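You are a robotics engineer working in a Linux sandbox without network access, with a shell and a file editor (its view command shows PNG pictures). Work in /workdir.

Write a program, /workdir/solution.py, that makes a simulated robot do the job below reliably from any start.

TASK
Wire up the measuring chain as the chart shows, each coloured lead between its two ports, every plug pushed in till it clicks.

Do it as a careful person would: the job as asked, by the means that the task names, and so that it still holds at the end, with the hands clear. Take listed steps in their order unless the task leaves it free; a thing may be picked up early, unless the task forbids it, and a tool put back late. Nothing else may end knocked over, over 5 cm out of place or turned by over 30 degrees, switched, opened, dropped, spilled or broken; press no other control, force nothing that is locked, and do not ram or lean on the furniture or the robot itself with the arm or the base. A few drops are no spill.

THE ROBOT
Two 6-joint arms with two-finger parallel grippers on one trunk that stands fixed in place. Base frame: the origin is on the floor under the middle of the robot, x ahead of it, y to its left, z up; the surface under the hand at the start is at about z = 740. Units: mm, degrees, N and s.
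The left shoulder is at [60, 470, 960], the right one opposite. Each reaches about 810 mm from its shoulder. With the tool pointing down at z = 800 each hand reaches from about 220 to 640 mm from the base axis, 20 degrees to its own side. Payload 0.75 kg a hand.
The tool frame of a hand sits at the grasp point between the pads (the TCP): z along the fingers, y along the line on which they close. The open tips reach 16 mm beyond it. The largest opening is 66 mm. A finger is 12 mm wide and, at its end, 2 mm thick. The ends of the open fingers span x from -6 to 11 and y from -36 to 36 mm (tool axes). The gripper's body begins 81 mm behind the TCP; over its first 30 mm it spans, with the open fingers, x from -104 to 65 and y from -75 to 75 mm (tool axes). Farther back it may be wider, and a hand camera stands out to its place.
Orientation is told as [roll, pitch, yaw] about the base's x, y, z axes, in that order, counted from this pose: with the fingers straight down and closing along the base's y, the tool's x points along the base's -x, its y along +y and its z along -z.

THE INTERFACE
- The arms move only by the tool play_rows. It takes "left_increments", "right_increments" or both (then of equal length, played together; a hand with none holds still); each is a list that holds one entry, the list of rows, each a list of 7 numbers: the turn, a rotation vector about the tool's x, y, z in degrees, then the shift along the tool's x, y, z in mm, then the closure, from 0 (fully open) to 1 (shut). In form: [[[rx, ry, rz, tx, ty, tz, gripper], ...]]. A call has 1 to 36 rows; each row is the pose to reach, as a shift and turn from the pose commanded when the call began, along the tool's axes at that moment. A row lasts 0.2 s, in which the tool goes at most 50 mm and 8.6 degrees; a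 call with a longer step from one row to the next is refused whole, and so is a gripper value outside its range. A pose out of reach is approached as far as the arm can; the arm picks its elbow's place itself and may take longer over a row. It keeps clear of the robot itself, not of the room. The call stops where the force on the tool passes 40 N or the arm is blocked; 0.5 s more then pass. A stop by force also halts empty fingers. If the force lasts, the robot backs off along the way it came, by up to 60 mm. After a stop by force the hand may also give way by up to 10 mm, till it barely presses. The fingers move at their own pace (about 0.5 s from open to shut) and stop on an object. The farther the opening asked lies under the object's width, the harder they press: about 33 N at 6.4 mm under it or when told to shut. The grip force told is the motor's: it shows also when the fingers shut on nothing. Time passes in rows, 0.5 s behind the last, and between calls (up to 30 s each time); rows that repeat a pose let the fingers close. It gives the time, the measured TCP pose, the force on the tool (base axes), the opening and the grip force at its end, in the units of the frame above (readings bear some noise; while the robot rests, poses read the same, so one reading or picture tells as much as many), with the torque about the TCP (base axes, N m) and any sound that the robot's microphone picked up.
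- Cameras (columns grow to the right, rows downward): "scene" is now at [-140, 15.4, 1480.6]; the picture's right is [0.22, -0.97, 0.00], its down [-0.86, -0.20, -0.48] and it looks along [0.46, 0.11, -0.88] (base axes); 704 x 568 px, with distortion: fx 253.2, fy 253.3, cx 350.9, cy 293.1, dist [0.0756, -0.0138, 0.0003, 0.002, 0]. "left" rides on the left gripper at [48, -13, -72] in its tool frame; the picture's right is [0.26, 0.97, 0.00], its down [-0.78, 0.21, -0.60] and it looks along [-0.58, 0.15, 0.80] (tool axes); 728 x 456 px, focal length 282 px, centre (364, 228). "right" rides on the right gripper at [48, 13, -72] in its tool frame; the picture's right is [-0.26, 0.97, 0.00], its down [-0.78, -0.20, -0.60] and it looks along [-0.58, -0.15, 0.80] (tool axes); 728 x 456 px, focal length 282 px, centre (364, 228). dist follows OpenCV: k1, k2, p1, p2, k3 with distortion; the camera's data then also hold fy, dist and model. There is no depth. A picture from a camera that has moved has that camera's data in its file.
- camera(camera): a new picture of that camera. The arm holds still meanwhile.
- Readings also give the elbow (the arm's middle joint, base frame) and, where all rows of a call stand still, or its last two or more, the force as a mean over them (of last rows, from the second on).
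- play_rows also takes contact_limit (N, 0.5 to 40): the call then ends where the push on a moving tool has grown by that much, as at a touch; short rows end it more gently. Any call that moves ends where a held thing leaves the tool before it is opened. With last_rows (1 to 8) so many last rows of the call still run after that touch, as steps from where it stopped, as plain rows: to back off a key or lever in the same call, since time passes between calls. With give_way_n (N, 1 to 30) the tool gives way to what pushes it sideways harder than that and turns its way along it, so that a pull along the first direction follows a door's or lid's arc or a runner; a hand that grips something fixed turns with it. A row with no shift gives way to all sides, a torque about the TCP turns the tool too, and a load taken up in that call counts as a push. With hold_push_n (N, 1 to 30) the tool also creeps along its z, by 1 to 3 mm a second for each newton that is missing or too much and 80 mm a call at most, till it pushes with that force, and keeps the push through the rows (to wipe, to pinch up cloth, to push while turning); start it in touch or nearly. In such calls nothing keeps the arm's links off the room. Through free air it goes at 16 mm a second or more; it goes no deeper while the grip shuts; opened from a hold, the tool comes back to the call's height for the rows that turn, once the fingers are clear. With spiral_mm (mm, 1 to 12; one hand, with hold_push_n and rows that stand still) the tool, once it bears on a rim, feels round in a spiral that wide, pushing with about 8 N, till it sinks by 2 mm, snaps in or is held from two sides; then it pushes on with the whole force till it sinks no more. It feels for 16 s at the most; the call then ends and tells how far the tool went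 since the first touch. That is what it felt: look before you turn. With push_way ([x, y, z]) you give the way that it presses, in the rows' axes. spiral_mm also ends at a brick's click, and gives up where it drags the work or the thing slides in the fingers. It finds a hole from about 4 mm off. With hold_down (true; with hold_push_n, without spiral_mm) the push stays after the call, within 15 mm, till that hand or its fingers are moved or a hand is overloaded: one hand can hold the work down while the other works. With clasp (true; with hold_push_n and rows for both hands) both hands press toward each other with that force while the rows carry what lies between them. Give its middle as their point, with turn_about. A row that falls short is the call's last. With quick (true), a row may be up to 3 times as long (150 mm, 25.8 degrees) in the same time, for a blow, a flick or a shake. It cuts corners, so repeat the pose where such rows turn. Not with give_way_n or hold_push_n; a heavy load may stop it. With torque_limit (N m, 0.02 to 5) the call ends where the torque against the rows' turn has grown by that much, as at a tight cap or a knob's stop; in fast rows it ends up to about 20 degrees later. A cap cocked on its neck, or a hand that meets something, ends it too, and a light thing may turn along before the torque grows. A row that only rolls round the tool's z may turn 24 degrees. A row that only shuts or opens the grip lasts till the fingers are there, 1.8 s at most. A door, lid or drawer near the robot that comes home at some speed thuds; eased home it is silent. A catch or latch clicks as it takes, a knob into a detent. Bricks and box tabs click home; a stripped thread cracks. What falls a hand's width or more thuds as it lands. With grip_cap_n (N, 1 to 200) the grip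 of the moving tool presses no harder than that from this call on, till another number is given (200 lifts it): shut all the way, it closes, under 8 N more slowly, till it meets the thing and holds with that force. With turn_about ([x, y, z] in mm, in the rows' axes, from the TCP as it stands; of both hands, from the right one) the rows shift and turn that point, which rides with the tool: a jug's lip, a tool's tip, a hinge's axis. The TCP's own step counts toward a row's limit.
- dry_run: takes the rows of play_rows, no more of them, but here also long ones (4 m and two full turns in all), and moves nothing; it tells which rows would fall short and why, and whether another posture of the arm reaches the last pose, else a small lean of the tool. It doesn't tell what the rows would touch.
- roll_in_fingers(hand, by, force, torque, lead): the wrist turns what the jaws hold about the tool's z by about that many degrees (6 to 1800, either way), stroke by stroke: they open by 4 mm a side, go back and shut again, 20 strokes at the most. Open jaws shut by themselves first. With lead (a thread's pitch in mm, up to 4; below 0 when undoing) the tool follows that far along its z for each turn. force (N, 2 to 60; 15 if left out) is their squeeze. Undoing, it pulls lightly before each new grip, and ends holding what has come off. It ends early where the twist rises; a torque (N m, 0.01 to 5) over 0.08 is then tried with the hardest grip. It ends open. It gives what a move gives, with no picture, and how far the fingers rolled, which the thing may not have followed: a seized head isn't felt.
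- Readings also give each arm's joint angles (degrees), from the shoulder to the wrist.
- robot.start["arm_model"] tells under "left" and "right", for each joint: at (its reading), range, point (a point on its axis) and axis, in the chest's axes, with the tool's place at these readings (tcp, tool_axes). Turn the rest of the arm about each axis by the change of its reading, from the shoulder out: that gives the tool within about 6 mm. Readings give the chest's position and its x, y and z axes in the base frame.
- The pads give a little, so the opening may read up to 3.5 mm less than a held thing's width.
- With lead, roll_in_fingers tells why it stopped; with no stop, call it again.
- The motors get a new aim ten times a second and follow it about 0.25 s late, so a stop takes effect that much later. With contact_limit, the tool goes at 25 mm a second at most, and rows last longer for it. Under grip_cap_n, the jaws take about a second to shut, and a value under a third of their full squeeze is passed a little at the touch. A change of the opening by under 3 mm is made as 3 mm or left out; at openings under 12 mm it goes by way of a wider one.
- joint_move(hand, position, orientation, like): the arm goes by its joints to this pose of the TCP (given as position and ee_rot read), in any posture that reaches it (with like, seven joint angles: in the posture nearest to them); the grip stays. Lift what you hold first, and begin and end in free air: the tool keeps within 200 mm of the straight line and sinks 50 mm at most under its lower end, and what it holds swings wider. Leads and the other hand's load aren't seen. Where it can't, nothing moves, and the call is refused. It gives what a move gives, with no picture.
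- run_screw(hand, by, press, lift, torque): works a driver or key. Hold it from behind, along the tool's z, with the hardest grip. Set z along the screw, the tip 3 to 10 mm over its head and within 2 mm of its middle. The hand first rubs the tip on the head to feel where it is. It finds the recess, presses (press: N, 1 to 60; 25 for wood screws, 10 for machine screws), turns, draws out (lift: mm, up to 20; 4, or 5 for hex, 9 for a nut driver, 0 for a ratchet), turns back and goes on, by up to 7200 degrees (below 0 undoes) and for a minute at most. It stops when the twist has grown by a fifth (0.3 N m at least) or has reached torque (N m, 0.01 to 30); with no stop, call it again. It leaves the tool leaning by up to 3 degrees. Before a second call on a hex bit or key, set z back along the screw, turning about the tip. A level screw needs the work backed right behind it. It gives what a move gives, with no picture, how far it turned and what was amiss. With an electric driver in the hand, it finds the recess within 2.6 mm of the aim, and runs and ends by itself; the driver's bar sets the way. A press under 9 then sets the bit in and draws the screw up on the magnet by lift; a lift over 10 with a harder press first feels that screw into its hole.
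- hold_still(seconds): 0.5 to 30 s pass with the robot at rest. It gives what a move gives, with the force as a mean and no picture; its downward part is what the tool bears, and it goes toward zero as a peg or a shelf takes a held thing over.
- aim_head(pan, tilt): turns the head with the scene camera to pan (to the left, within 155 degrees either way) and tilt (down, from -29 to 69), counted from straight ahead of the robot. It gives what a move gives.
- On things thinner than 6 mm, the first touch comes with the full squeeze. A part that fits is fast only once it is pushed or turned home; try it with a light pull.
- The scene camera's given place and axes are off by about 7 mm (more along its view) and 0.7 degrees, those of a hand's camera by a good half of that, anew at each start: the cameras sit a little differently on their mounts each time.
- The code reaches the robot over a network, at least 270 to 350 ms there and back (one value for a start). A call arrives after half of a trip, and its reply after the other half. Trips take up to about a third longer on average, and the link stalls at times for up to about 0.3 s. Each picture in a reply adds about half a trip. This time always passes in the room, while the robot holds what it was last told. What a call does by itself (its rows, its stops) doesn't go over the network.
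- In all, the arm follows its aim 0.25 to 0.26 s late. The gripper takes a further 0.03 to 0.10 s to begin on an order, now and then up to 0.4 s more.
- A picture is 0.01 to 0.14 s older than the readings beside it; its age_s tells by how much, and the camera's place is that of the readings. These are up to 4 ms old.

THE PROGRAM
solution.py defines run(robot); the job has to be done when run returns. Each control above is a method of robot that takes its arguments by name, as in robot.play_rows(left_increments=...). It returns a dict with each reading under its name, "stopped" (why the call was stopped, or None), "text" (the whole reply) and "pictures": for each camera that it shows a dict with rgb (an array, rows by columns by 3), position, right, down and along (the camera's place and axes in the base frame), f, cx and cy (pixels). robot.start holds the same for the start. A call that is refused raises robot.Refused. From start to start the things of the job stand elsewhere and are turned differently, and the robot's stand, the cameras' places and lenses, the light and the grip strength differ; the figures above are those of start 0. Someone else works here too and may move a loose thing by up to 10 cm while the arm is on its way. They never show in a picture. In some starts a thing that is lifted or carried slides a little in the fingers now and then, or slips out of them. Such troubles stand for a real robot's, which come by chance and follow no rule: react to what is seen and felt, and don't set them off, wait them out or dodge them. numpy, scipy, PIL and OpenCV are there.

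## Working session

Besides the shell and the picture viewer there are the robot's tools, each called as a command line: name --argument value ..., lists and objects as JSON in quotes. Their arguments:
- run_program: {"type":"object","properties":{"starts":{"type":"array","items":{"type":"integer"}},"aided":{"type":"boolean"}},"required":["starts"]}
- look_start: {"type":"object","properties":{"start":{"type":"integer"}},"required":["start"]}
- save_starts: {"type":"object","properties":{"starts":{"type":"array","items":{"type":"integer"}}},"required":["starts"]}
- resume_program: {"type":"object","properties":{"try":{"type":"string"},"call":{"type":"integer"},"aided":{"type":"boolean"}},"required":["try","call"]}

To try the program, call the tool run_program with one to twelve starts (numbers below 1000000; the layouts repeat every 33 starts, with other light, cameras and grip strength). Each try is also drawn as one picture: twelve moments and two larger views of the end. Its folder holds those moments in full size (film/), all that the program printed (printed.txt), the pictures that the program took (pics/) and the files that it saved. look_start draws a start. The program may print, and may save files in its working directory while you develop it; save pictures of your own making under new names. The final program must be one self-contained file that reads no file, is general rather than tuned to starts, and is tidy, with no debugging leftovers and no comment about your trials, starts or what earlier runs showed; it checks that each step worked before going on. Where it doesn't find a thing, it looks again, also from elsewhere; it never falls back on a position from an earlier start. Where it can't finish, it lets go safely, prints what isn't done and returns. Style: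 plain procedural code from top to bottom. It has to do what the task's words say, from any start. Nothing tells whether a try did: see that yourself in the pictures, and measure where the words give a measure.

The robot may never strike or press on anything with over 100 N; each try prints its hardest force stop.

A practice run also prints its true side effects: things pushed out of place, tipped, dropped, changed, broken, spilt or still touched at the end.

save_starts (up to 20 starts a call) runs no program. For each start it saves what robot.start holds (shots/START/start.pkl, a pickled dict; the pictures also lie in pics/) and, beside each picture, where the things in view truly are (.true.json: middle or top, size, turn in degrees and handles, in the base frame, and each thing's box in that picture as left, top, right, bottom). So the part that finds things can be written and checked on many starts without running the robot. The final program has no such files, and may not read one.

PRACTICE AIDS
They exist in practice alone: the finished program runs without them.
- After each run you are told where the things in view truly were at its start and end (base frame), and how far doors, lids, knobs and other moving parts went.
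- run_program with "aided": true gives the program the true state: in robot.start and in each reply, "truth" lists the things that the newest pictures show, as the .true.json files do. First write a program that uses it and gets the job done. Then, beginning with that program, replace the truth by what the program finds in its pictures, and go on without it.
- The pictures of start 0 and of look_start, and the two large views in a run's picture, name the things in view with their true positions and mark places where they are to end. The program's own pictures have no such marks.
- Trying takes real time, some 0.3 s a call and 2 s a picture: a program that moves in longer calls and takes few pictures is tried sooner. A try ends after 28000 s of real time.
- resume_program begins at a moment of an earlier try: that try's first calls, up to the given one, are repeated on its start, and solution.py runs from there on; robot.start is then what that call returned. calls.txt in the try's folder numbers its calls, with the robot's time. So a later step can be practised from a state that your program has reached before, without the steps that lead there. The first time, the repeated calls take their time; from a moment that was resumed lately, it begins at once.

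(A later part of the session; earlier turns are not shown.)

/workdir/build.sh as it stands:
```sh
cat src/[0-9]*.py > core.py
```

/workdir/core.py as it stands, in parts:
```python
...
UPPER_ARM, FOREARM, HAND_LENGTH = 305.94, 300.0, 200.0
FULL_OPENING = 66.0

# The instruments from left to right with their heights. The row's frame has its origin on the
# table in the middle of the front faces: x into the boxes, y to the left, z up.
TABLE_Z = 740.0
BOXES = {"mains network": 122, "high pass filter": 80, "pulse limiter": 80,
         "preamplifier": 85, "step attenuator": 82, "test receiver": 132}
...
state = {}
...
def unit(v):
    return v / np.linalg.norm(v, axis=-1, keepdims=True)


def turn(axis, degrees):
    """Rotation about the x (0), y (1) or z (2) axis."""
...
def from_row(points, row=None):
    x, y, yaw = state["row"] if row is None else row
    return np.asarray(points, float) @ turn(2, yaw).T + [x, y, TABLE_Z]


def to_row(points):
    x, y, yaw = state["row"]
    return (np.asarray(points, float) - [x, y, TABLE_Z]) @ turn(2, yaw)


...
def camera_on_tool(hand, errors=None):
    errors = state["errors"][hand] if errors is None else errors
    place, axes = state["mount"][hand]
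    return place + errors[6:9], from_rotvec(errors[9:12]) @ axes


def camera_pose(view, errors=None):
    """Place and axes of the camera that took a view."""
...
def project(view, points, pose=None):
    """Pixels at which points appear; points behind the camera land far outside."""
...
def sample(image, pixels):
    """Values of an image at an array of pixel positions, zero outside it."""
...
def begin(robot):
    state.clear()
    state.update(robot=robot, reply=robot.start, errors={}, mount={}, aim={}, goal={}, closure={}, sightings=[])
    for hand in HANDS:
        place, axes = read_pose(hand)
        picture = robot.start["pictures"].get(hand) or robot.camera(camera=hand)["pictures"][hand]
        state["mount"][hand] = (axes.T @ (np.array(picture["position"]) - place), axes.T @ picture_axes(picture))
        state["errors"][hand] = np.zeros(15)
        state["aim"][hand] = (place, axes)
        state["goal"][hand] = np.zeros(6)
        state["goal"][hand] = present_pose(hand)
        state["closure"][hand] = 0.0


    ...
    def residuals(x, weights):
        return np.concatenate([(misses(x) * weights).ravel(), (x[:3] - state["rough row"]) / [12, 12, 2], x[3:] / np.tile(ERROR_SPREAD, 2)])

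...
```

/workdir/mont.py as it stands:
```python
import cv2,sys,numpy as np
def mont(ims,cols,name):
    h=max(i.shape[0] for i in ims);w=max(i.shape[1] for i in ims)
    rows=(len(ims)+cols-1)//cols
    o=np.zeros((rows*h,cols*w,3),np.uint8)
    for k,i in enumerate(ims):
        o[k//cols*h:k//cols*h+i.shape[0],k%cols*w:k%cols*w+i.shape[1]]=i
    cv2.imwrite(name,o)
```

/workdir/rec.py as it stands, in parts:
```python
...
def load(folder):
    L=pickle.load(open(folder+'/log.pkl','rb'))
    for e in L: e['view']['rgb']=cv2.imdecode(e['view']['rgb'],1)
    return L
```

View /workdir/v/a.png

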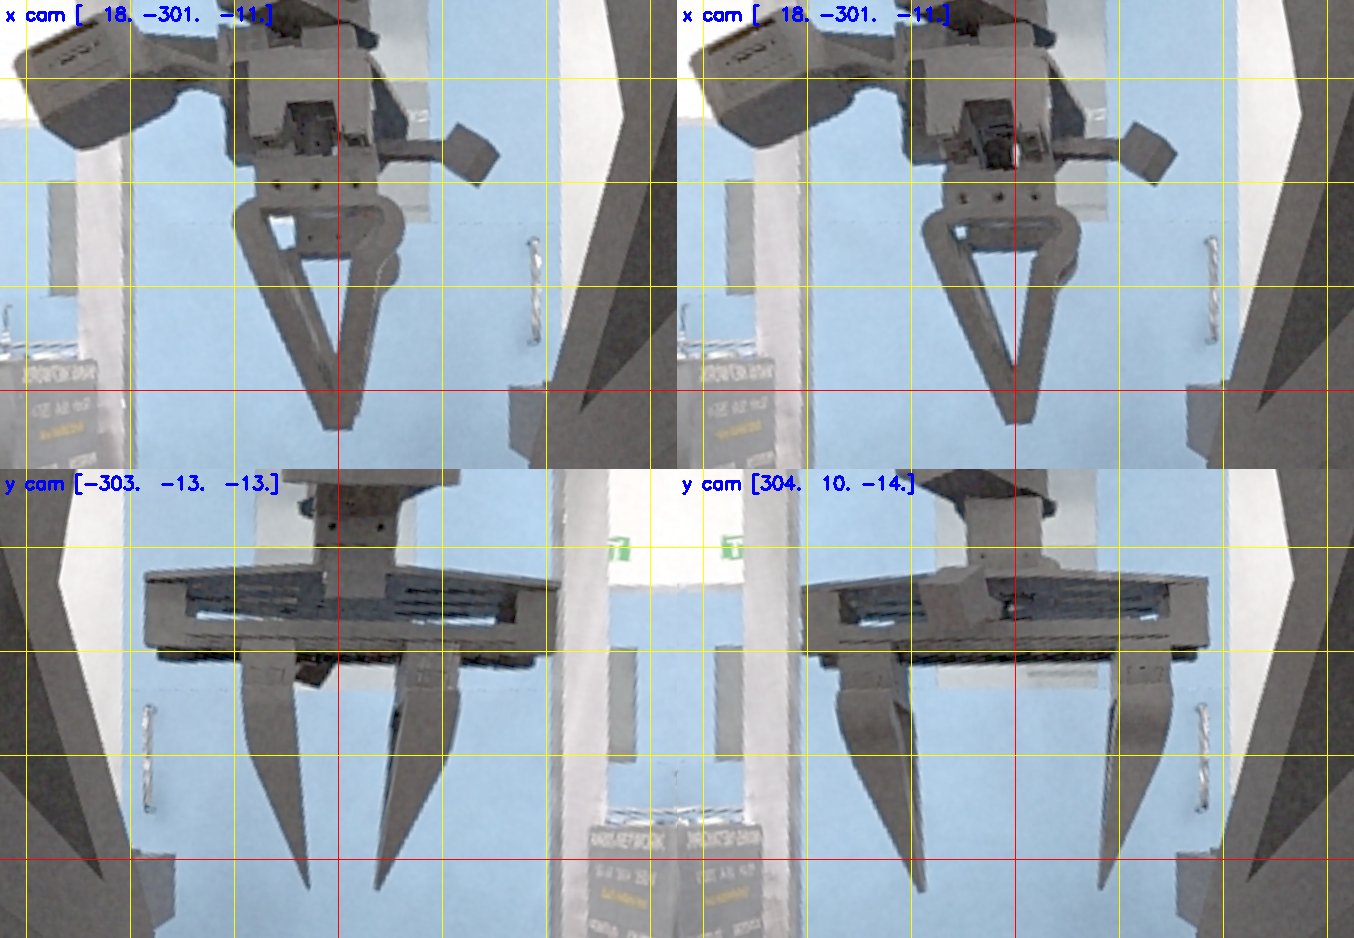

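View /workdir/v/b.png

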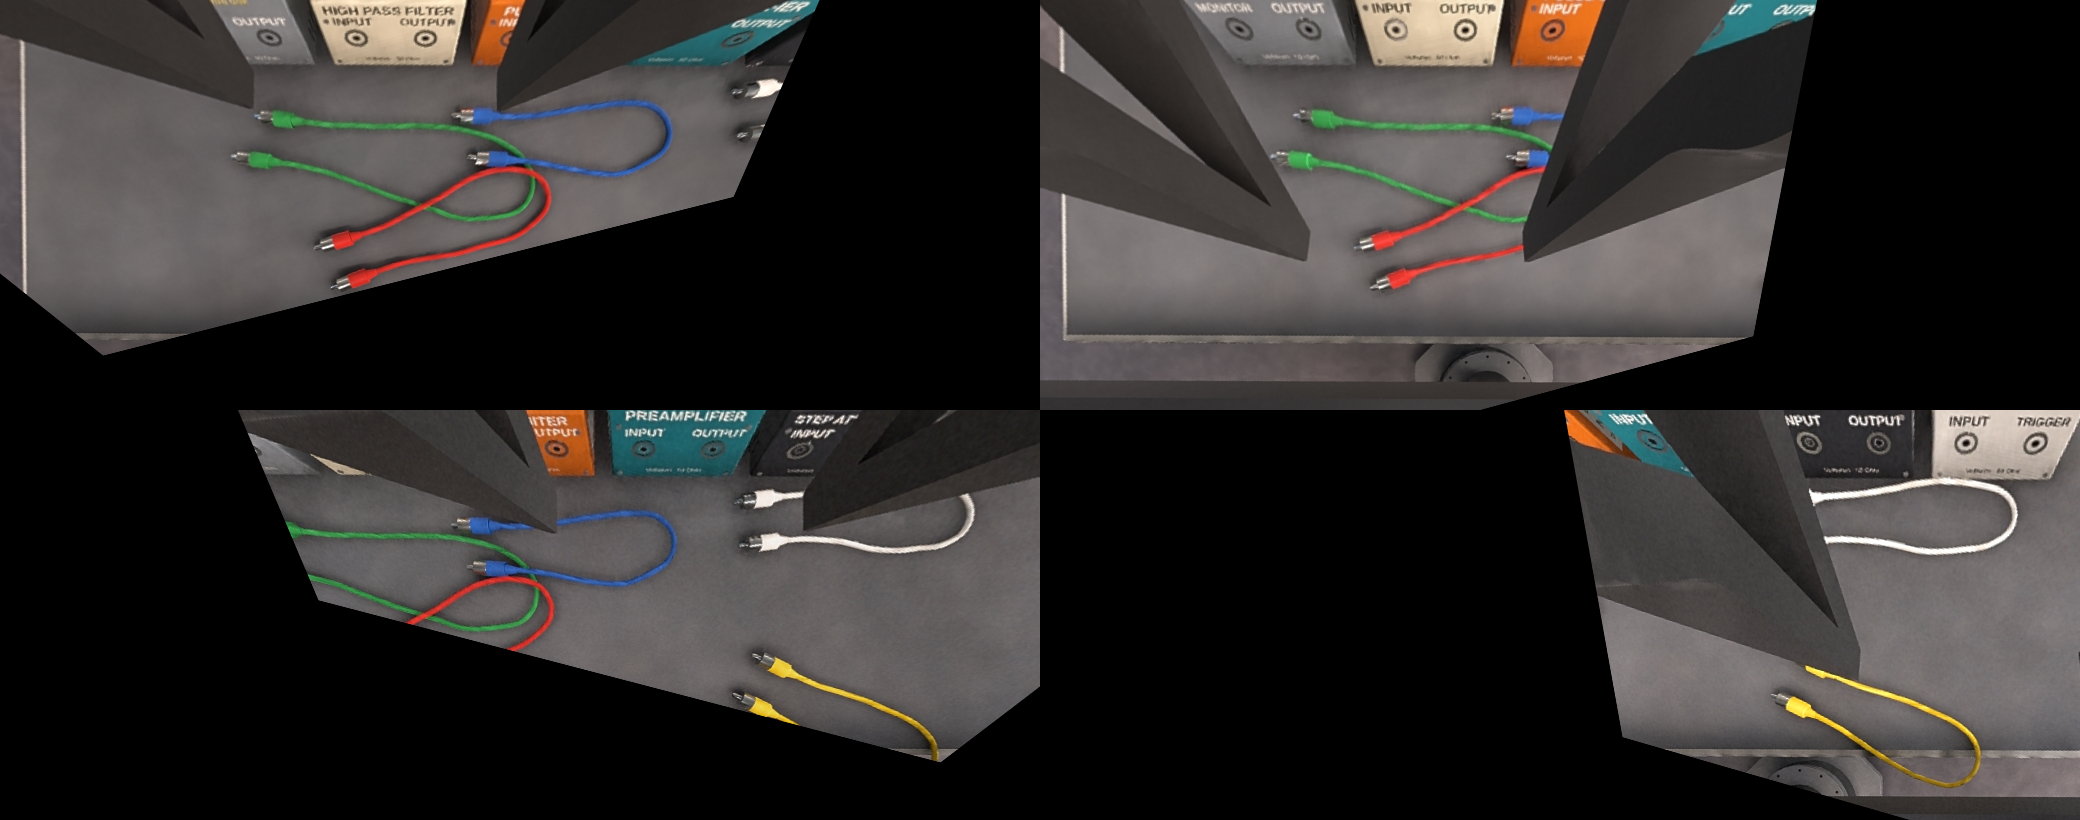

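```bash
cd /workdir; cat > src/40_plugs.py <<'E'
# ---------------------------------------------------------------- seeing plugs
# A plug is [x, y, z, yaw, pitch]: the middle of its coloured body and the way its pin points.

HUES = {"red": (2, 17), "yellow": (50, 20), "green": (132, 42), "blue": (220, 26), "white": None}
BODY_RADIUS, BODY_HALF, SLEEVE_END, PIN_END, CONE_END = 7.5, 9.5, 21.5, 29.5, -20.5


def heading(plug):
    return turn(2, plug[3]) @ turn(1, -plug[4]) @ [1.0, 0, 0]


def make_plug(place, way):
    return np.array([*place, np.degrees(np.arctan2(way[1], way[0])), np.degrees(np.arcsin(np.clip(way[2], -1, 1)))])


def finger_mask(view, margin=2.0):
    """Pixels that the camera's own fingers may cover."""
    mask = np.zeros(view["rgb"].shape[:2], np.uint8)
    if view["camera"] != "scene":
        for side in (1, -1):
            for piece in (FINGER[:8], FINGER[4:12]):
                grown = piece + margin * np.sign(piece - piece.mean(axis=0))
                corners = (grown + [0, view["opening"] / 2, 0]) * [1, side, 1]
                pixels = project(view, corners, camera_on_tool(view["camera"]))
                cv2.fillConvexPoly(mask, cv2.convexHull(np.clip(pixels, -3000, 3000).astype(np.int32)), 1)
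    return mask


def open_table(view):
    """Pixels that show the table in front of the row, or what lies on it."""
    if "table" not in view:
        x, y = np.meshgrid(np.arange(-270.0, -2, 6), np.arange(-540.0, 560, 6))
        points = from_row(np.dstack([x, y, 0 * x]))
        mask = np.zeros(view["rgb"].shape[:2], np.uint8)
        pixels = project(view, points)
        quads = np.stack([pixels[:-1, :-1], pixels[1:, :-1], pixels[1:, 1:], pixels[:-1, 1:]], axis=2).reshape(-1, 4, 2)
        for quad in quads[np.all(np.abs(quads - view["centre"]) < 600, axis=(1, 2))]:
            cv2.fillConvexPoly(mask, quad.round().astype(np.int32), 1)
        view["table"] = mask & (1 - finger_mask(view))
    return view["table"]


def balanced(view):
    """The picture, scaled so that the table is grey with the value 1."""
    if "balanced" not in view:
        pixels = view["rgb"][open_table(view) > 0]
        if len(pixels) > 3000:
            state["grey"][view["camera"]] = np.median(pixels, axis=0) + 1.0
        view["balanced"] = (view["rgb"] / state["grey"].get(view["camera"], np.full(3, 90.0))).astype(np.float32)
    return view["balanced"]


def colour_strength(image, colour):
    """Rises with the share of the lead's colour in a pixel of a balanced picture."""
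    high, low = image.max(axis=-1), image.min(axis=-1)
    if HUES[colour] is None:
        return np.maximum(low - 1.5 * (high - low), 0)
    hue, width = HUES[colour]
    off = np.abs((cv2.cvtColor(image, cv2.COLOR_RGB2HSV)[..., 0] - hue + 180) % 360 - 180)
    return (high - low) * np.clip(2.5 - 2.5 * off / width, 0, 1)


def colour_share(image, colour, scale):
    """From 0 to 1: whether a pixel of a balanced top view shows the lead."""
    strength = colour_strength(image, colour)
    if HUES[colour] is not None:
        return np.clip((strength / (image.max(axis=-1) + 0.15) - 0.22) / 0.2, 0, 1)
    size = int(36 * scale) | 1
    ground = cv2.medianBlur(np.clip(image.mean(axis=-1) * 80, 0, 255).astype(np.uint8), size) / np.float32(80)
    return np.clip((strength / np.maximum(ground, 0.6) - 1.25) / 0.35, 0, 1)


def top_view(view, middle, half_x, half_y, height=BODY_RADIUS):
    """A view laid flat over the table at 1 mm a pixel: the points, the balanced colours and where they are valid."""
    x, y = np.meshgrid(np.arange(-half_x, half_x + 1.0), np.arange(-half_y, half_y + 1.0))
    points = np.dstack([x + middle[0], y + middle[1], 0 * x + TABLE_Z + height])
    place, axes = camera_pose(view)
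    pixels = project(view, points)
    sight = points - place
    steep = -sight[..., 2] > 0.4 * np.linalg.norm(sight, axis=-1)
    free = sample((1 - finger_mask(view)).astype(np.float32), pixels) > 0.99
    return points, sample(balanced(view), pixels), free & steep & (to_row(points)[..., 0] < -7)


def plug_templates(yaw):
    """Weights on a top view for the body, the cone with the cord, the flanks and the sleeve."""
    x, y = np.meshgrid(np.arange(-34.0, 35), np.arange(-34.0, 35))
    along = x * np.cos(np.radians(yaw)) + y * np.sin(np.radians(yaw))
    aside = np.abs(y * np.cos(np.radians(yaw)) - x * np.sin(np.radians(yaw)))
    parts = [(np.abs(along) < 8) & (aside < 6.5), (along < -10) & (along > -25) & (aside < 2.5),
             ((np.abs(along) < 10) & (aside > 10.5) & (aside < 14)) | ((along < -15) & (along > -25) & (aside > 7.5) & (aside < 12)),
             (along > 13.5) & (along < 26) & (aside < 7)]
    return [part.astype(np.float32) / part.sum() for part in parts]


def spot_plugs(view, colour, middle, half_x, half_y):
    """Plugs of a colour that lie on the table in a view, as (score, plug), best first."""
    points, image, valid = top_view(view, middle, half_x, half_y)
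    share = (colour_share(image, colour, 1.0) * valid).astype(np.float32)
    thick = cv2.blur(share, (11, 11)) * (cv2.blur(valid.astype(np.float32), (21, 21)) > 0.9)
    padded, seen = np.pad(share, 46), np.pad(valid.astype(np.float32), 46)
    found = []
    while thick.max() > 0.6 and len(found) < 8:
        i, j = np.unravel_index(thick.argmax(), thick.shape)
        cv2.circle(thick, (int(j), int(i)), 13, 0, -1)
        window, best = padded[i:i + 93, j:j + 93], (-1.0, None)
        for yaw in range(0, 360, 10):
            body, cone, flanks, sleeve = plug_templates(yaw)
            score = cv2.matchTemplate(window, body + 0.5 * cone - 0.6 * flanks - 0.5 * sleeve, cv2.TM_CCORR) - 0.5
            score -= 0.5 * (1 - cv2.matchTemplate(seen[i:i + 93, j:j + 93], sleeve, cv2.TM_CCORR))
            k, m = np.unravel_index(score.argmax(), score.shape)
            if score[k, m] > best[0]:
                best = (float(score[k, m]), np.array([*(points[i, j] + [m - 12, k - 12, 0]), yaw, 0.0]))
        found.append(best)
    kept = []
    for score, plug in sorted(found, key=lambda item: -item[0]):
        if score > 0.45 and all(np.linalg.norm(plug[:3] - other[:3]) > 13 for _, other in kept):
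            kept.append((score, plug))
    return kept


def outline(plug, eye, from_behind):
    """Points on the edge of a plug's coloured part as seen from eye, and points just inside of them."""
    way = heading(plug)
    toward = eye - plug[:3]
    near = toward - way * (toward @ way)
    distance = np.linalg.norm(near)
    near /= distance
    side = np.cross(way, near)
    limit = np.degrees(np.arccos(min(BODY_RADIUS / distance, 0.9)))
    rows = [(s, BODY_RADIUS, a * limit, 0, -1) for s in (-7.5, -4.5, -1.5, 1.5, 4.5, 7.5) for a in (1, -1)]
    rows += [(BODY_HALF, BODY_RADIUS, a, -1, 0) for a in np.linspace(-60, 60, 9)]
    if from_behind:
        rows += [(-BODY_HALF - 0.3, BODY_RADIUS - 0.4, a * b, 0, -1) for b in (100, 110, 120) for a in (1, -1)]
    else:
        rows += [(-BODY_HALF, BODY_RADIUS - 0.3, a * b, 1, 0) for b in (50, 60, 70) for a in (1, -1)]
    rows += [(s, np.interp(s, (CONE_END, -BODY_HALF), (3.1, 5.2)), a * 92, 0, -1) for s in (-16.5, -18, -19.5) for a in (1, -1)]
    s, r, angle, ds, dr = np.array(rows).T[:, :, None]
    out = np.cos(np.radians(angle)) * near + np.sin(np.radians(angle)) * side
    along = np.where(ds * ds + (s < -BODY_HALF) * (s > -11) > 0, np.cross(way, out), way)
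    points = plug[:3] + s * way + r * out
    return points, points + 0.5 * along, points + 0.5 * (ds * way + dr * out)


def edge_matches(view, pose, colour, plug, reach):
    """Where the picture shows the outline's edges: normals, their offsets along these, weights."""
    from_behind = (pose[0] - plug[:3]) @ heading(plug) < -BODY_HALF
    pixels, ahead, inner = (project(view, points, pose) for points in outline(plug, pose[0], from_behind))
    normals = unit(ahead - pixels)[:, ::-1] * [1, -1]
    normals *= np.sign(np.sum(normals * (pixels - inner), axis=1, keepdims=True))
    span = max(reach * view["f"] / np.linalg.norm(pose[0] - plug[:3]), 1.5)
    steps = np.arange(-span - 3, span + 3.01, 0.25)
    tangents = normals[:, ::-1] * [1, -1]
    lines = pixels[:, None] + steps[:, None] * normals[:, None]
    profile = colour_strength(sum(sample(balanced(view), lines + k * tangents[:, None]) for k in (-1, 0, 1)) / 3, colour)
    profile = cv2.GaussianBlur(profile, (0, 1), 2.5)
    fall = (profile[:, :-8] - profile[:, 8:])[:, 8:-8]
    best = np.argmax(fall * (1 - 0.4 * (steps[12:-12] / span) ** 2), axis=1)
    index = np.arange(len(best))
    inside, outside = profile[index, best + 2], profile[index, best + 22]
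    clear = (inside - outside > 0.3 * inside + 0.08) & (best > 0) & (best < fall.shape[1] - 1)
    clear &= np.all((lines[index, best + 12] > 4) & (lines[index, best + 12] < 2 * view["centre"] - 4), axis=1)
    hidden = sample(finger_mask(view, 0.3).astype(np.float32), lines[index, best + 18]) > 0.5
    return from_behind, normals, np.sum(normals * pixels, axis=1) + steps[best + 12], (clear & ~hidden) * 1.0


def fit_plug(views, colour, plug, prior, reaches=(3.5, 2.0, 1.2, 0.8), poses=None):
    """Refine a plug by its outline; prior gives further residuals. Returns it with the share of the outline that was found."""
    poses = [camera_pose(view) for view in views] if poses is None else poses

    def misses(x, matches):
        return np.concatenate([np.sum(project(view, outline(x, pose[0], behind)[0], pose) * normals, axis=1) - offsets
                               for view, pose, (behind, normals, offsets, _) in zip(views, poses, matches)])

    for reach in reaches:
        matches = [edge_matches(view, pose, colour, plug, reach) for view, pose in zip(views, poses)]
        found = weights = np.concatenate([match[3] for match in matches])
        for _ in range(2):
            plug = least_squares(lambda x: np.concatenate([misses(x, matches) * weights / 0.7, prior(x)]), plug, method="lm", max_nfev=30).x
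            weights = found / np.sqrt(1 + (misses(plug, matches) / max(0.7, 0.6 * reach)) ** 2)
    return plug, float(np.mean(found * (np.abs(misses(plug, matches)) < 1.3)))


def lying(plug, spread=1.0):
    """Prior for a plug that rests on the table or on a cord."""
    return lambda x: (x - [*plug[:2], TABLE_Z + BODY_RADIUS, plug[3], 0]) / [8, 8, 1.5 * spread, 15, 3 * spread]


E
python3 - <<'E'
s=open('/workdir/src/10_base.py').read()
s=s.replace('''FULL_OPENING = 66.0
''','''FULL_OPENING = 66.0

# Corners of a finger in tool axes, tip first; y counts from the pad's face.
FINGER = np.array([[x, y, z] for z, xs, ys in ((13.5, (-4.5, 5.5), (0, 2.5)), (-42, (-27, 15), (2, 18)), (-56, (-34, 22), (3, 24)),
                                               (-80, (-34, 18), (4, 24))) for x in xs for y in ys], float)
''').replace('closure={}, sightings','closure={}, grey={}, sightings')
open('/workdir/src/10_base.py','w').write(s)
E
sh build.sh
cat > t2.py <<'E'
import rec,core,sys,time
from core import *
from mont import mont
np.set_printoptions(suppress=True,linewidth=190,precision=1)
ims=[];E=[]
for s in(0,22,24,10):
    L=rec.load(f'runs/007_start{s}');state.update(L[-1]['state']);state['grey']={}
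    T={(t['name'].split()[0],tuple(t['centre'])) for e in L for t in e['truth'] or [] if 'plug' in t['name']}
    got=set();t=time.time()
    for e in [e for e in L if e['tag']=='over']:
        v=e['view']
        for col in HUES:
            for sc,p in spot_plugs(v,col,from_row([-150,0,0]),150,560):
                q,ql=fit_plug([v],col,p,lying(p))
                c=q[:3]+4.5*heading(q);d,k=min((np.linalg.norm(c-k[1]),k) for k in T if k[0]==col)
                if d<8: got.add(k);E.append([*(c-k[1]),sc,ql,q[3]-p[3],q[4]])
                else: print(s,'false',col,round(sc,2),q,ql)
    print(s,len(got),len(T),T-got,time.time()-t)
    v=L[-6]['view'];im=v['rgb'][...,::-1].copy();im[cv2.morphologyEx(finger_mask(v,0),cv2.MORPH_GRADIENT,np.ones((2,2)))>0]=(0,255,255);ims.append(im)
np.set_printoptions(precision=2);print(np.percentile(E,[0,10,50,90,100],axis=0))
mont(ims,2,'v/a.png')
E
python3 t2.py
```

```text
Traceback (most recent call last):
  File "/workdir/t2.py", line 13, in <module>
    for sc,p in spot_plugs(v,col,from_row([-150,0,0]),150,560):
                ~~~~~~~~~~^^^^^^^^^^^^^^^^^^^^^^^^^^^^^^^^^^^^
  File "/workdir/core.py", line 561, in spot_plugs
    score = cv2.matchTemplate(window, body + 0.5 * cone - 0.6 * flanks - 0.5 * sleeve, cv2.TM_CCORR) - 0.5
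            ~~~~~~~~~~~~~~~~~^^^^^^^^^^^^^^^^^^^^^^^^^^^^^^^^^^^^^^^^^^^^^^^^^^^^^^^^^^^^^^^^^^^^^^^
cv2.error: OpenCV(4.12.0) /io/opencv/modules/imgproc/src/templmatch.cpp:1168: error: (-215:Assertion failed) (depth == CV_8U || depth == CV_32F) && type == _templ.type() && _img.dims() <= 2 in function 'matchTemplate'
```

View /workdir/v/a.png

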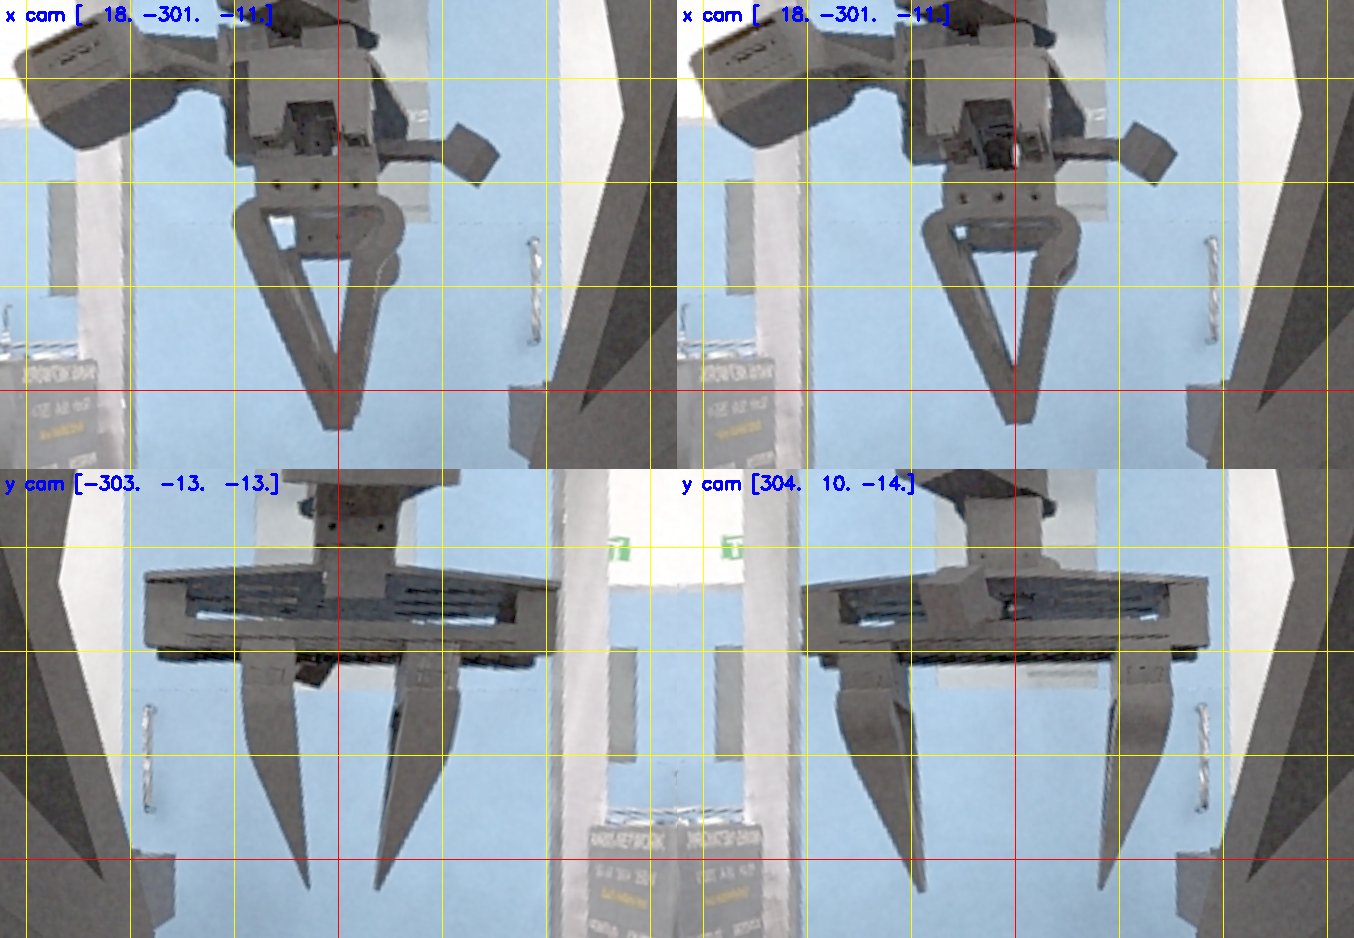

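```bash
cd /workdir && ls && ls runs && cat src/10_base.py src/20_motion.py
```

```text
__pycache__
build.sh
core.py
design.py
dev.py
fitarm.py
fitarm2.py
fitarm3.py
geo.py
geo2.py
geo3.py
kin.py
mont.py
pics
rec.py
runs
sfm.py
shots
solution.py
src
start0
t1.py
t2.py
t_cal.py
v
003_start0
004_start0
005_start0
005_start19
005_start32
006_start4
007_start0
007_start10
007_start22
007_start24
"""Wire up the measuring chain: five coaxial leads, ten plugs, two arms."""
import cv2
import numpy as np
from scipy.optimize import least_squares
from scipy.spatial.transform import Rotation

HANDS = ("left", "right")
SIDE = {"left": 1.0, "right": -1.0}
OTHER = {"left": "right", "right": "left"}
UP = np.array([0.0, 0.0, 1.0])

# The arm: link lengths, and how far each joint trails its aim through friction (degrees).
UPPER_ARM, FOREARM, HAND_LENGTH = 305.94, 300.0, 200.0
FULL_OPENING = 66.0

# Corners of a finger in tool axes, tip first; y counts from the pad's face.
FINGER = np.array([[x, y, z] for z, xs, ys in ((13.5, (-4.5, 5.5), (0, 2.5)), (-42, (-27, 15), (2, 18)), (-56, (-34, 22), (3, 24)),
                                               (-80, (-34, 18), (4, 24))) for x in xs for y in ys], float)

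# The instruments from left to right with their heights. The row's frame has its origin on the
# table in the middle of the front faces: x into the boxes, y to the left, z up.
TABLE_Z = 740.0
BOXES = {"mains network": 122, "high pass filter": 80, "pulse limiter": 80,
         "preamplifier": 85, "step attenuator": 82, "test receiver": 132}
BOX_PITCH, BOX_WIDTH, BOX_DEPTH = 140.0, 120.0, 160.0
BOX_Y = {name: (2.5 - i) * BOX_PITCH for i, name in enumerate(BOXES)}
PORT_OFFSET, PORT_HEIGHT = 31.0, 40.0
PORTS = np.array([[0.0, y + side * PORT_OFFSET, PORT_HEIGHT] for y in BOX_Y.values() for side in (1, -1)])

state = {}


# ---------------------------------------------------------------- geometry

def unit(v):
    return v / np.linalg.norm(v, axis=-1, keepdims=True)


def turn(axis, degrees):
    """Rotation about the x (0), y (1) or z (2) axis."""
    c, s = np.cos(np.radians(degrees)), np.sin(np.radians(degrees))
    j, k = (axis + 1) % 3, (axis + 2) % 3
    matrix = np.eye(3)
    matrix[j, j], matrix[k, k], matrix[k, j], matrix[j, k] = c, c, s, -s
    return matrix


def tool_axes(yaw, lean, roll=0.0):
    """Axes of a tool that faces along yaw, its fingers leaning forward, rolled about that heading."""
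    return turn(2, yaw) @ turn(0, roll) @ turn(1, -lean) @ np.diag([-1.0, 1.0, -1.0])


def from_rotvec(degrees):
    return cv2.Rodrigues(np.radians(np.asarray(degrees, float)))[0]


def to_rotvec(matrix):
    return Rotation.from_matrix(matrix).as_rotvec(degrees=True)


def shoulder(hand):
    return np.array([60.0, 470.0 * SIDE[hand], 960.0])


def forward(hand, q):
    """Place and axes of the tool at the joint angles q."""
    upper = turn(2, q[0]) @ turn(1, q[1])
    fore = upper @ turn(1, q[2])
    axes = fore @ turn(2, q[3]) @ turn(1, q[4]) @ turn(2, q[5])
    return shoulder(hand) + UPPER_ARM * upper[:, 2] + FOREARM * fore[:, 2] + HAND_LENGTH * axes[:, 2], axes


def inverse(hand, place, axes):
    """Joint angles, elbow up, that give this place and axes."""
    w = place - HAND_LENGTH * axes[:, 2] - shoulder(hand)
    bend = np.arccos(np.clip((w @ w - UPPER_ARM ** 2 - FOREARM ** 2) / (2 * UPPER_ARM * FOREARM), -1, 1))
    lift = np.arctan2(np.hypot(w[0], w[1]), w[2]) - np.arctan2(FOREARM * np.sin(bend), UPPER_ARM + FOREARM * np.cos(bend))
    arm = np.degrees([np.arctan2(w[1], w[0]), lift, bend])
    m = (turn(2, arm[0]) @ turn(1, arm[1] + arm[2])).T @ axes
    wrist = np.degrees([np.arctan2(m[1, 2], m[0, 2]), np.arccos(np.clip(m[2, 2], -1, 1)), np.arctan2(m[2, 1], -m[2, 0])])
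    return np.concatenate([arm, wrist])


def from_row(points, row=None):
    x, y, yaw = state["row"] if row is None else row
    return np.asarray(points, float) @ turn(2, yaw).T + [x, y, TABLE_Z]


def to_row(points):
    x, y, yaw = state["row"]
    return (np.asarray(points, float) - [x, y, TABLE_Z]) @ turn(2, yaw)


# ---------------------------------------------------------------- readings and pictures

def read_pose(hand):
    """Place and axes of the tool as the motors tell them."""
    roll, pitch, yaw = state["reply"][hand + "_ee_rot"]
    return np.array(state["reply"][hand + "_position"], float), turn(2, yaw) @ turn(1, pitch) @ turn(0, roll) @ tool_axes(0, 0)


def corrected(hand, joints, errors=None):
    """True place and axes of the tool at these motor angles.

    errors: six joint offsets, the camera's shift and turn on its mount, the shoulder's shift."""
    errors = state["errors"][hand] if errors is None else errors
    place, axes = forward(hand, joints + errors[:6])
    return place + errors[12:], axes


def motor_angles(hand, place, axes):
    errors = state["errors"][hand]
    return inverse(hand, place - errors[12:], axes) - errors[:6]


def read_joints(hand):
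    return inverse(hand, *read_pose(hand))


def true_pose(hand):
    return corrected(hand, read_joints(hand))


def picture_axes(picture):
    u, _, vt = np.linalg.svd(np.array([picture["right"], picture["down"], picture["along"]], float).T)
    return u @ vt


def camera_on_tool(hand, errors=None):
    errors = state["errors"][hand] if errors is None else errors
    place, axes = state["mount"][hand]
    return place + errors[6:9], from_rotvec(errors[9:12]) @ axes


def camera_pose(view, errors=None):
    """Place and axes of the camera that took a view."""
    if view["camera"] == "scene":
        return view["place"], view["axes"]
    place, axes = corrected(view["camera"], view["joints"], errors)
    offset, tilt = camera_on_tool(view["camera"], errors)
    return place + axes @ offset, axes @ tilt


def project(view, points, pose=None):
    """Pixels at which points appear; points behind the camera land far outside."""
    place, axes = camera_pose(view) if pose is None else pose
    local = (points - place) @ axes
    flat = local[..., :2] / np.maximum(local[..., 2:], 1e-3)
    if view["dist"] is not None:
        r2 = np.minimum(np.sum(flat ** 2, axis=-1, keepdims=True), 4.0)
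        flat = flat * (1 + view["dist"][0] * r2 + view["dist"][1] * r2 ** 2)
    return np.clip(flat * view["f"] + view["centre"], -3e4, 3e4)


def sample(image, pixels):
    """Values of an image at an array of pixel positions, zero outside it."""
    grid = np.asarray(pixels, np.float32)
    shape = grid.shape[:-1]
    grid = grid.reshape(-1, shape[-1], 2)
    parts = [cv2.remap(image, grid[i:i + 30000], None, cv2.INTER_LINEAR) for i in range(0, len(grid), 30000)]
    return np.concatenate(parts).reshape(shape + image.shape[2:])


def make_view(camera, picture):
    view = {"camera": camera, "rgb": np.asarray(picture["rgb"], np.uint8), "f": picture["f"], "dist": picture.get("dist"),
            "centre": np.array([picture["cx"], picture["cy"]]) - 0.5}
    if camera == "scene":
        view.update(place=np.array(picture["position"], float), axes=picture_axes(picture))
    else:
        view.update(joints=read_joints(camera), opening=state["reply"][camera + "_width"])
    return view


def look(camera):
    return make_view(camera, state["robot"].camera(camera=camera)["pictures"][camera])


def begin(robot):
    state.clear()
    state.update(robot=robot, reply=robot.start, errors={}, mount={}, aim={}, goal={}, closure={}, grey={}, sightings=[])
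    for hand in HANDS:
        place, axes = read_pose(hand)
        picture = robot.start["pictures"].get(hand) or robot.camera(camera=hand)["pictures"][hand]
        state["mount"][hand] = (axes.T @ (np.array(picture["position"]) - place), axes.T @ picture_axes(picture))
        state["errors"][hand] = np.zeros(15)
        state["aim"][hand] = (place, axes)
        state["goal"][hand] = np.zeros(6)
        state["goal"][hand] = present_pose(hand)
        state["closure"][hand] = 0.0


# ---------------------------------------------------------------- moving
# A pose is [x, y, z, yaw, lean, roll] of the true tool.

LAG_RISING = np.array([0.28, 0.36, 0.45, 0.0, 0.0, 0.0])
LAG_FALLING = np.array([-0.24, -0.70, -0.32, 0.0, 0.0, 0.0])


def pose_joints(hand, pose):
    return motor_angles(hand, pose[:3], tool_axes(*pose[3:]))


def present_pose(hand):
    place, axes = true_pose(hand)
    yaw, roll, pitch = Rotation.from_matrix(axes @ tool_axes(0, 0)).as_euler("ZXY", degrees=True)
    return np.array([*place, yaw + 360 * np.round((state["goal"][hand][3] - yaw) / 360), -pitch, roll])


def reachable(hand, pose, spare=0.0):
    q = pose_joints(hand, pose)
    return (-88 < q[1] < 79 and 16 + spare < q[2] < 163 and abs(q[3]) < 150 and 12 < q[4] < 122 - spare / 2 and abs(q[5]) < 170 - spare
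            and abs(pose[3] - q[0]) < 200)


def play(hand, aims, closure=None, **options):
    """Send motor poses as rows; returns why the robot stopped early, or None."""
    if closure is not None:
        state["closure"][hand] = closure
    for first in range(0, len(aims), 36):
        place, axes = state["aim"][hand]
        part = aims[first:first + 36]
        rows = [[*map(float, to_rotvec(axes.T @ a)), *map(float, axes.T @ (p - place)), float(state["closure"][hand])] for p, a in part]
        state["reply"] = state["robot"].play_rows(**{hand + "_increments": [rows]}, **options)
        state["aim"][hand] = part[-1]
        if state["reply"]["stopped"]:
            state["aim"][hand] = read_pose(hand)
            state["goal"][hand] = present_pose(hand)
            return state["reply"]["stopped"]
    return None


def path_between(poses, step, swing):
    path = []
    for a, b in zip(poses, poses[1:]):
        count = int(np.ceil(max(np.linalg.norm(b[:3] - a[:3]) / step, np.sum(np.abs(b[3:] - a[3:])) / swing, 1)))
        path += [a + (b - a) * k / count for k in range(1, count + 1)]
    return path


def move(hand, *poses, step=30.0, swing=7.0, rest=2, closure=None, **options):
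    """Go in straight lines through the poses, each joint aiming ahead by what friction holds it back."""
    poses = [state["goal"][hand]] + [np.array(pose, float) for pose in poses]
    follower = read_joints(hand)
    aim = inverse(hand, *state["aim"][hand])
    lag = np.clip(aim - follower, 1.6 * LAG_FALLING, 1.6 * LAG_RISING)
    aims, last = [], state["aim"][hand]
    for pose in path_between(poses, step, swing):
        joints = pose_joints(hand, pose)
        lag = np.where(joints - follower > 0.06, np.maximum(lag, LAG_RISING), np.where(joints - follower < -0.06, np.minimum(lag, LAG_FALLING), lag))
        follower = np.where(np.abs(joints - follower) > 0.06, joints, follower)
        place, axes = forward(hand, joints + lag)
        rotvec = to_rotvec(last[1].T @ axes)
        count = int(np.ceil(max(np.linalg.norm(place - last[0]) / 48, np.linalg.norm(rotvec) / 8.3, 1)))
        aims += [(last[0] + (place - last[0]) * k / count, last[1] @ from_rotvec(rotvec * k / count)) for k in range(1, count + 1)]
        last = aims[-1]
    state["goal"][hand] = poses[-1]
    return play(hand, aims + [last] * rest, closure, **options)


def settle(hand, pose, tolerance=1.0, **options):
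    """Move to a pose and correct until the tool is within the tolerance of it."""
    for _ in range(4):
        stopped = move(hand, pose, **options)
        if stopped or np.linalg.norm(true_pose(hand)[0] - pose[:3]) < tolerance:
            return stopped
    return None


def set_grip(hand, opening):
    return play(hand, [state["aim"][hand]] * 2, 1 - opening / FULL_OPENING)


def row_pose(x, y, z, yaw, lean, roll=0.0):
    return np.array([*from_row([x, y, z]), yaw + state["row"][2], lean, roll])


def parking_pose(hand):
    return np.array([270.0, 440.0 * SIDE[hand], 1010.0, -20.0 * SIDE[hand], 10.0, 0.0])
```

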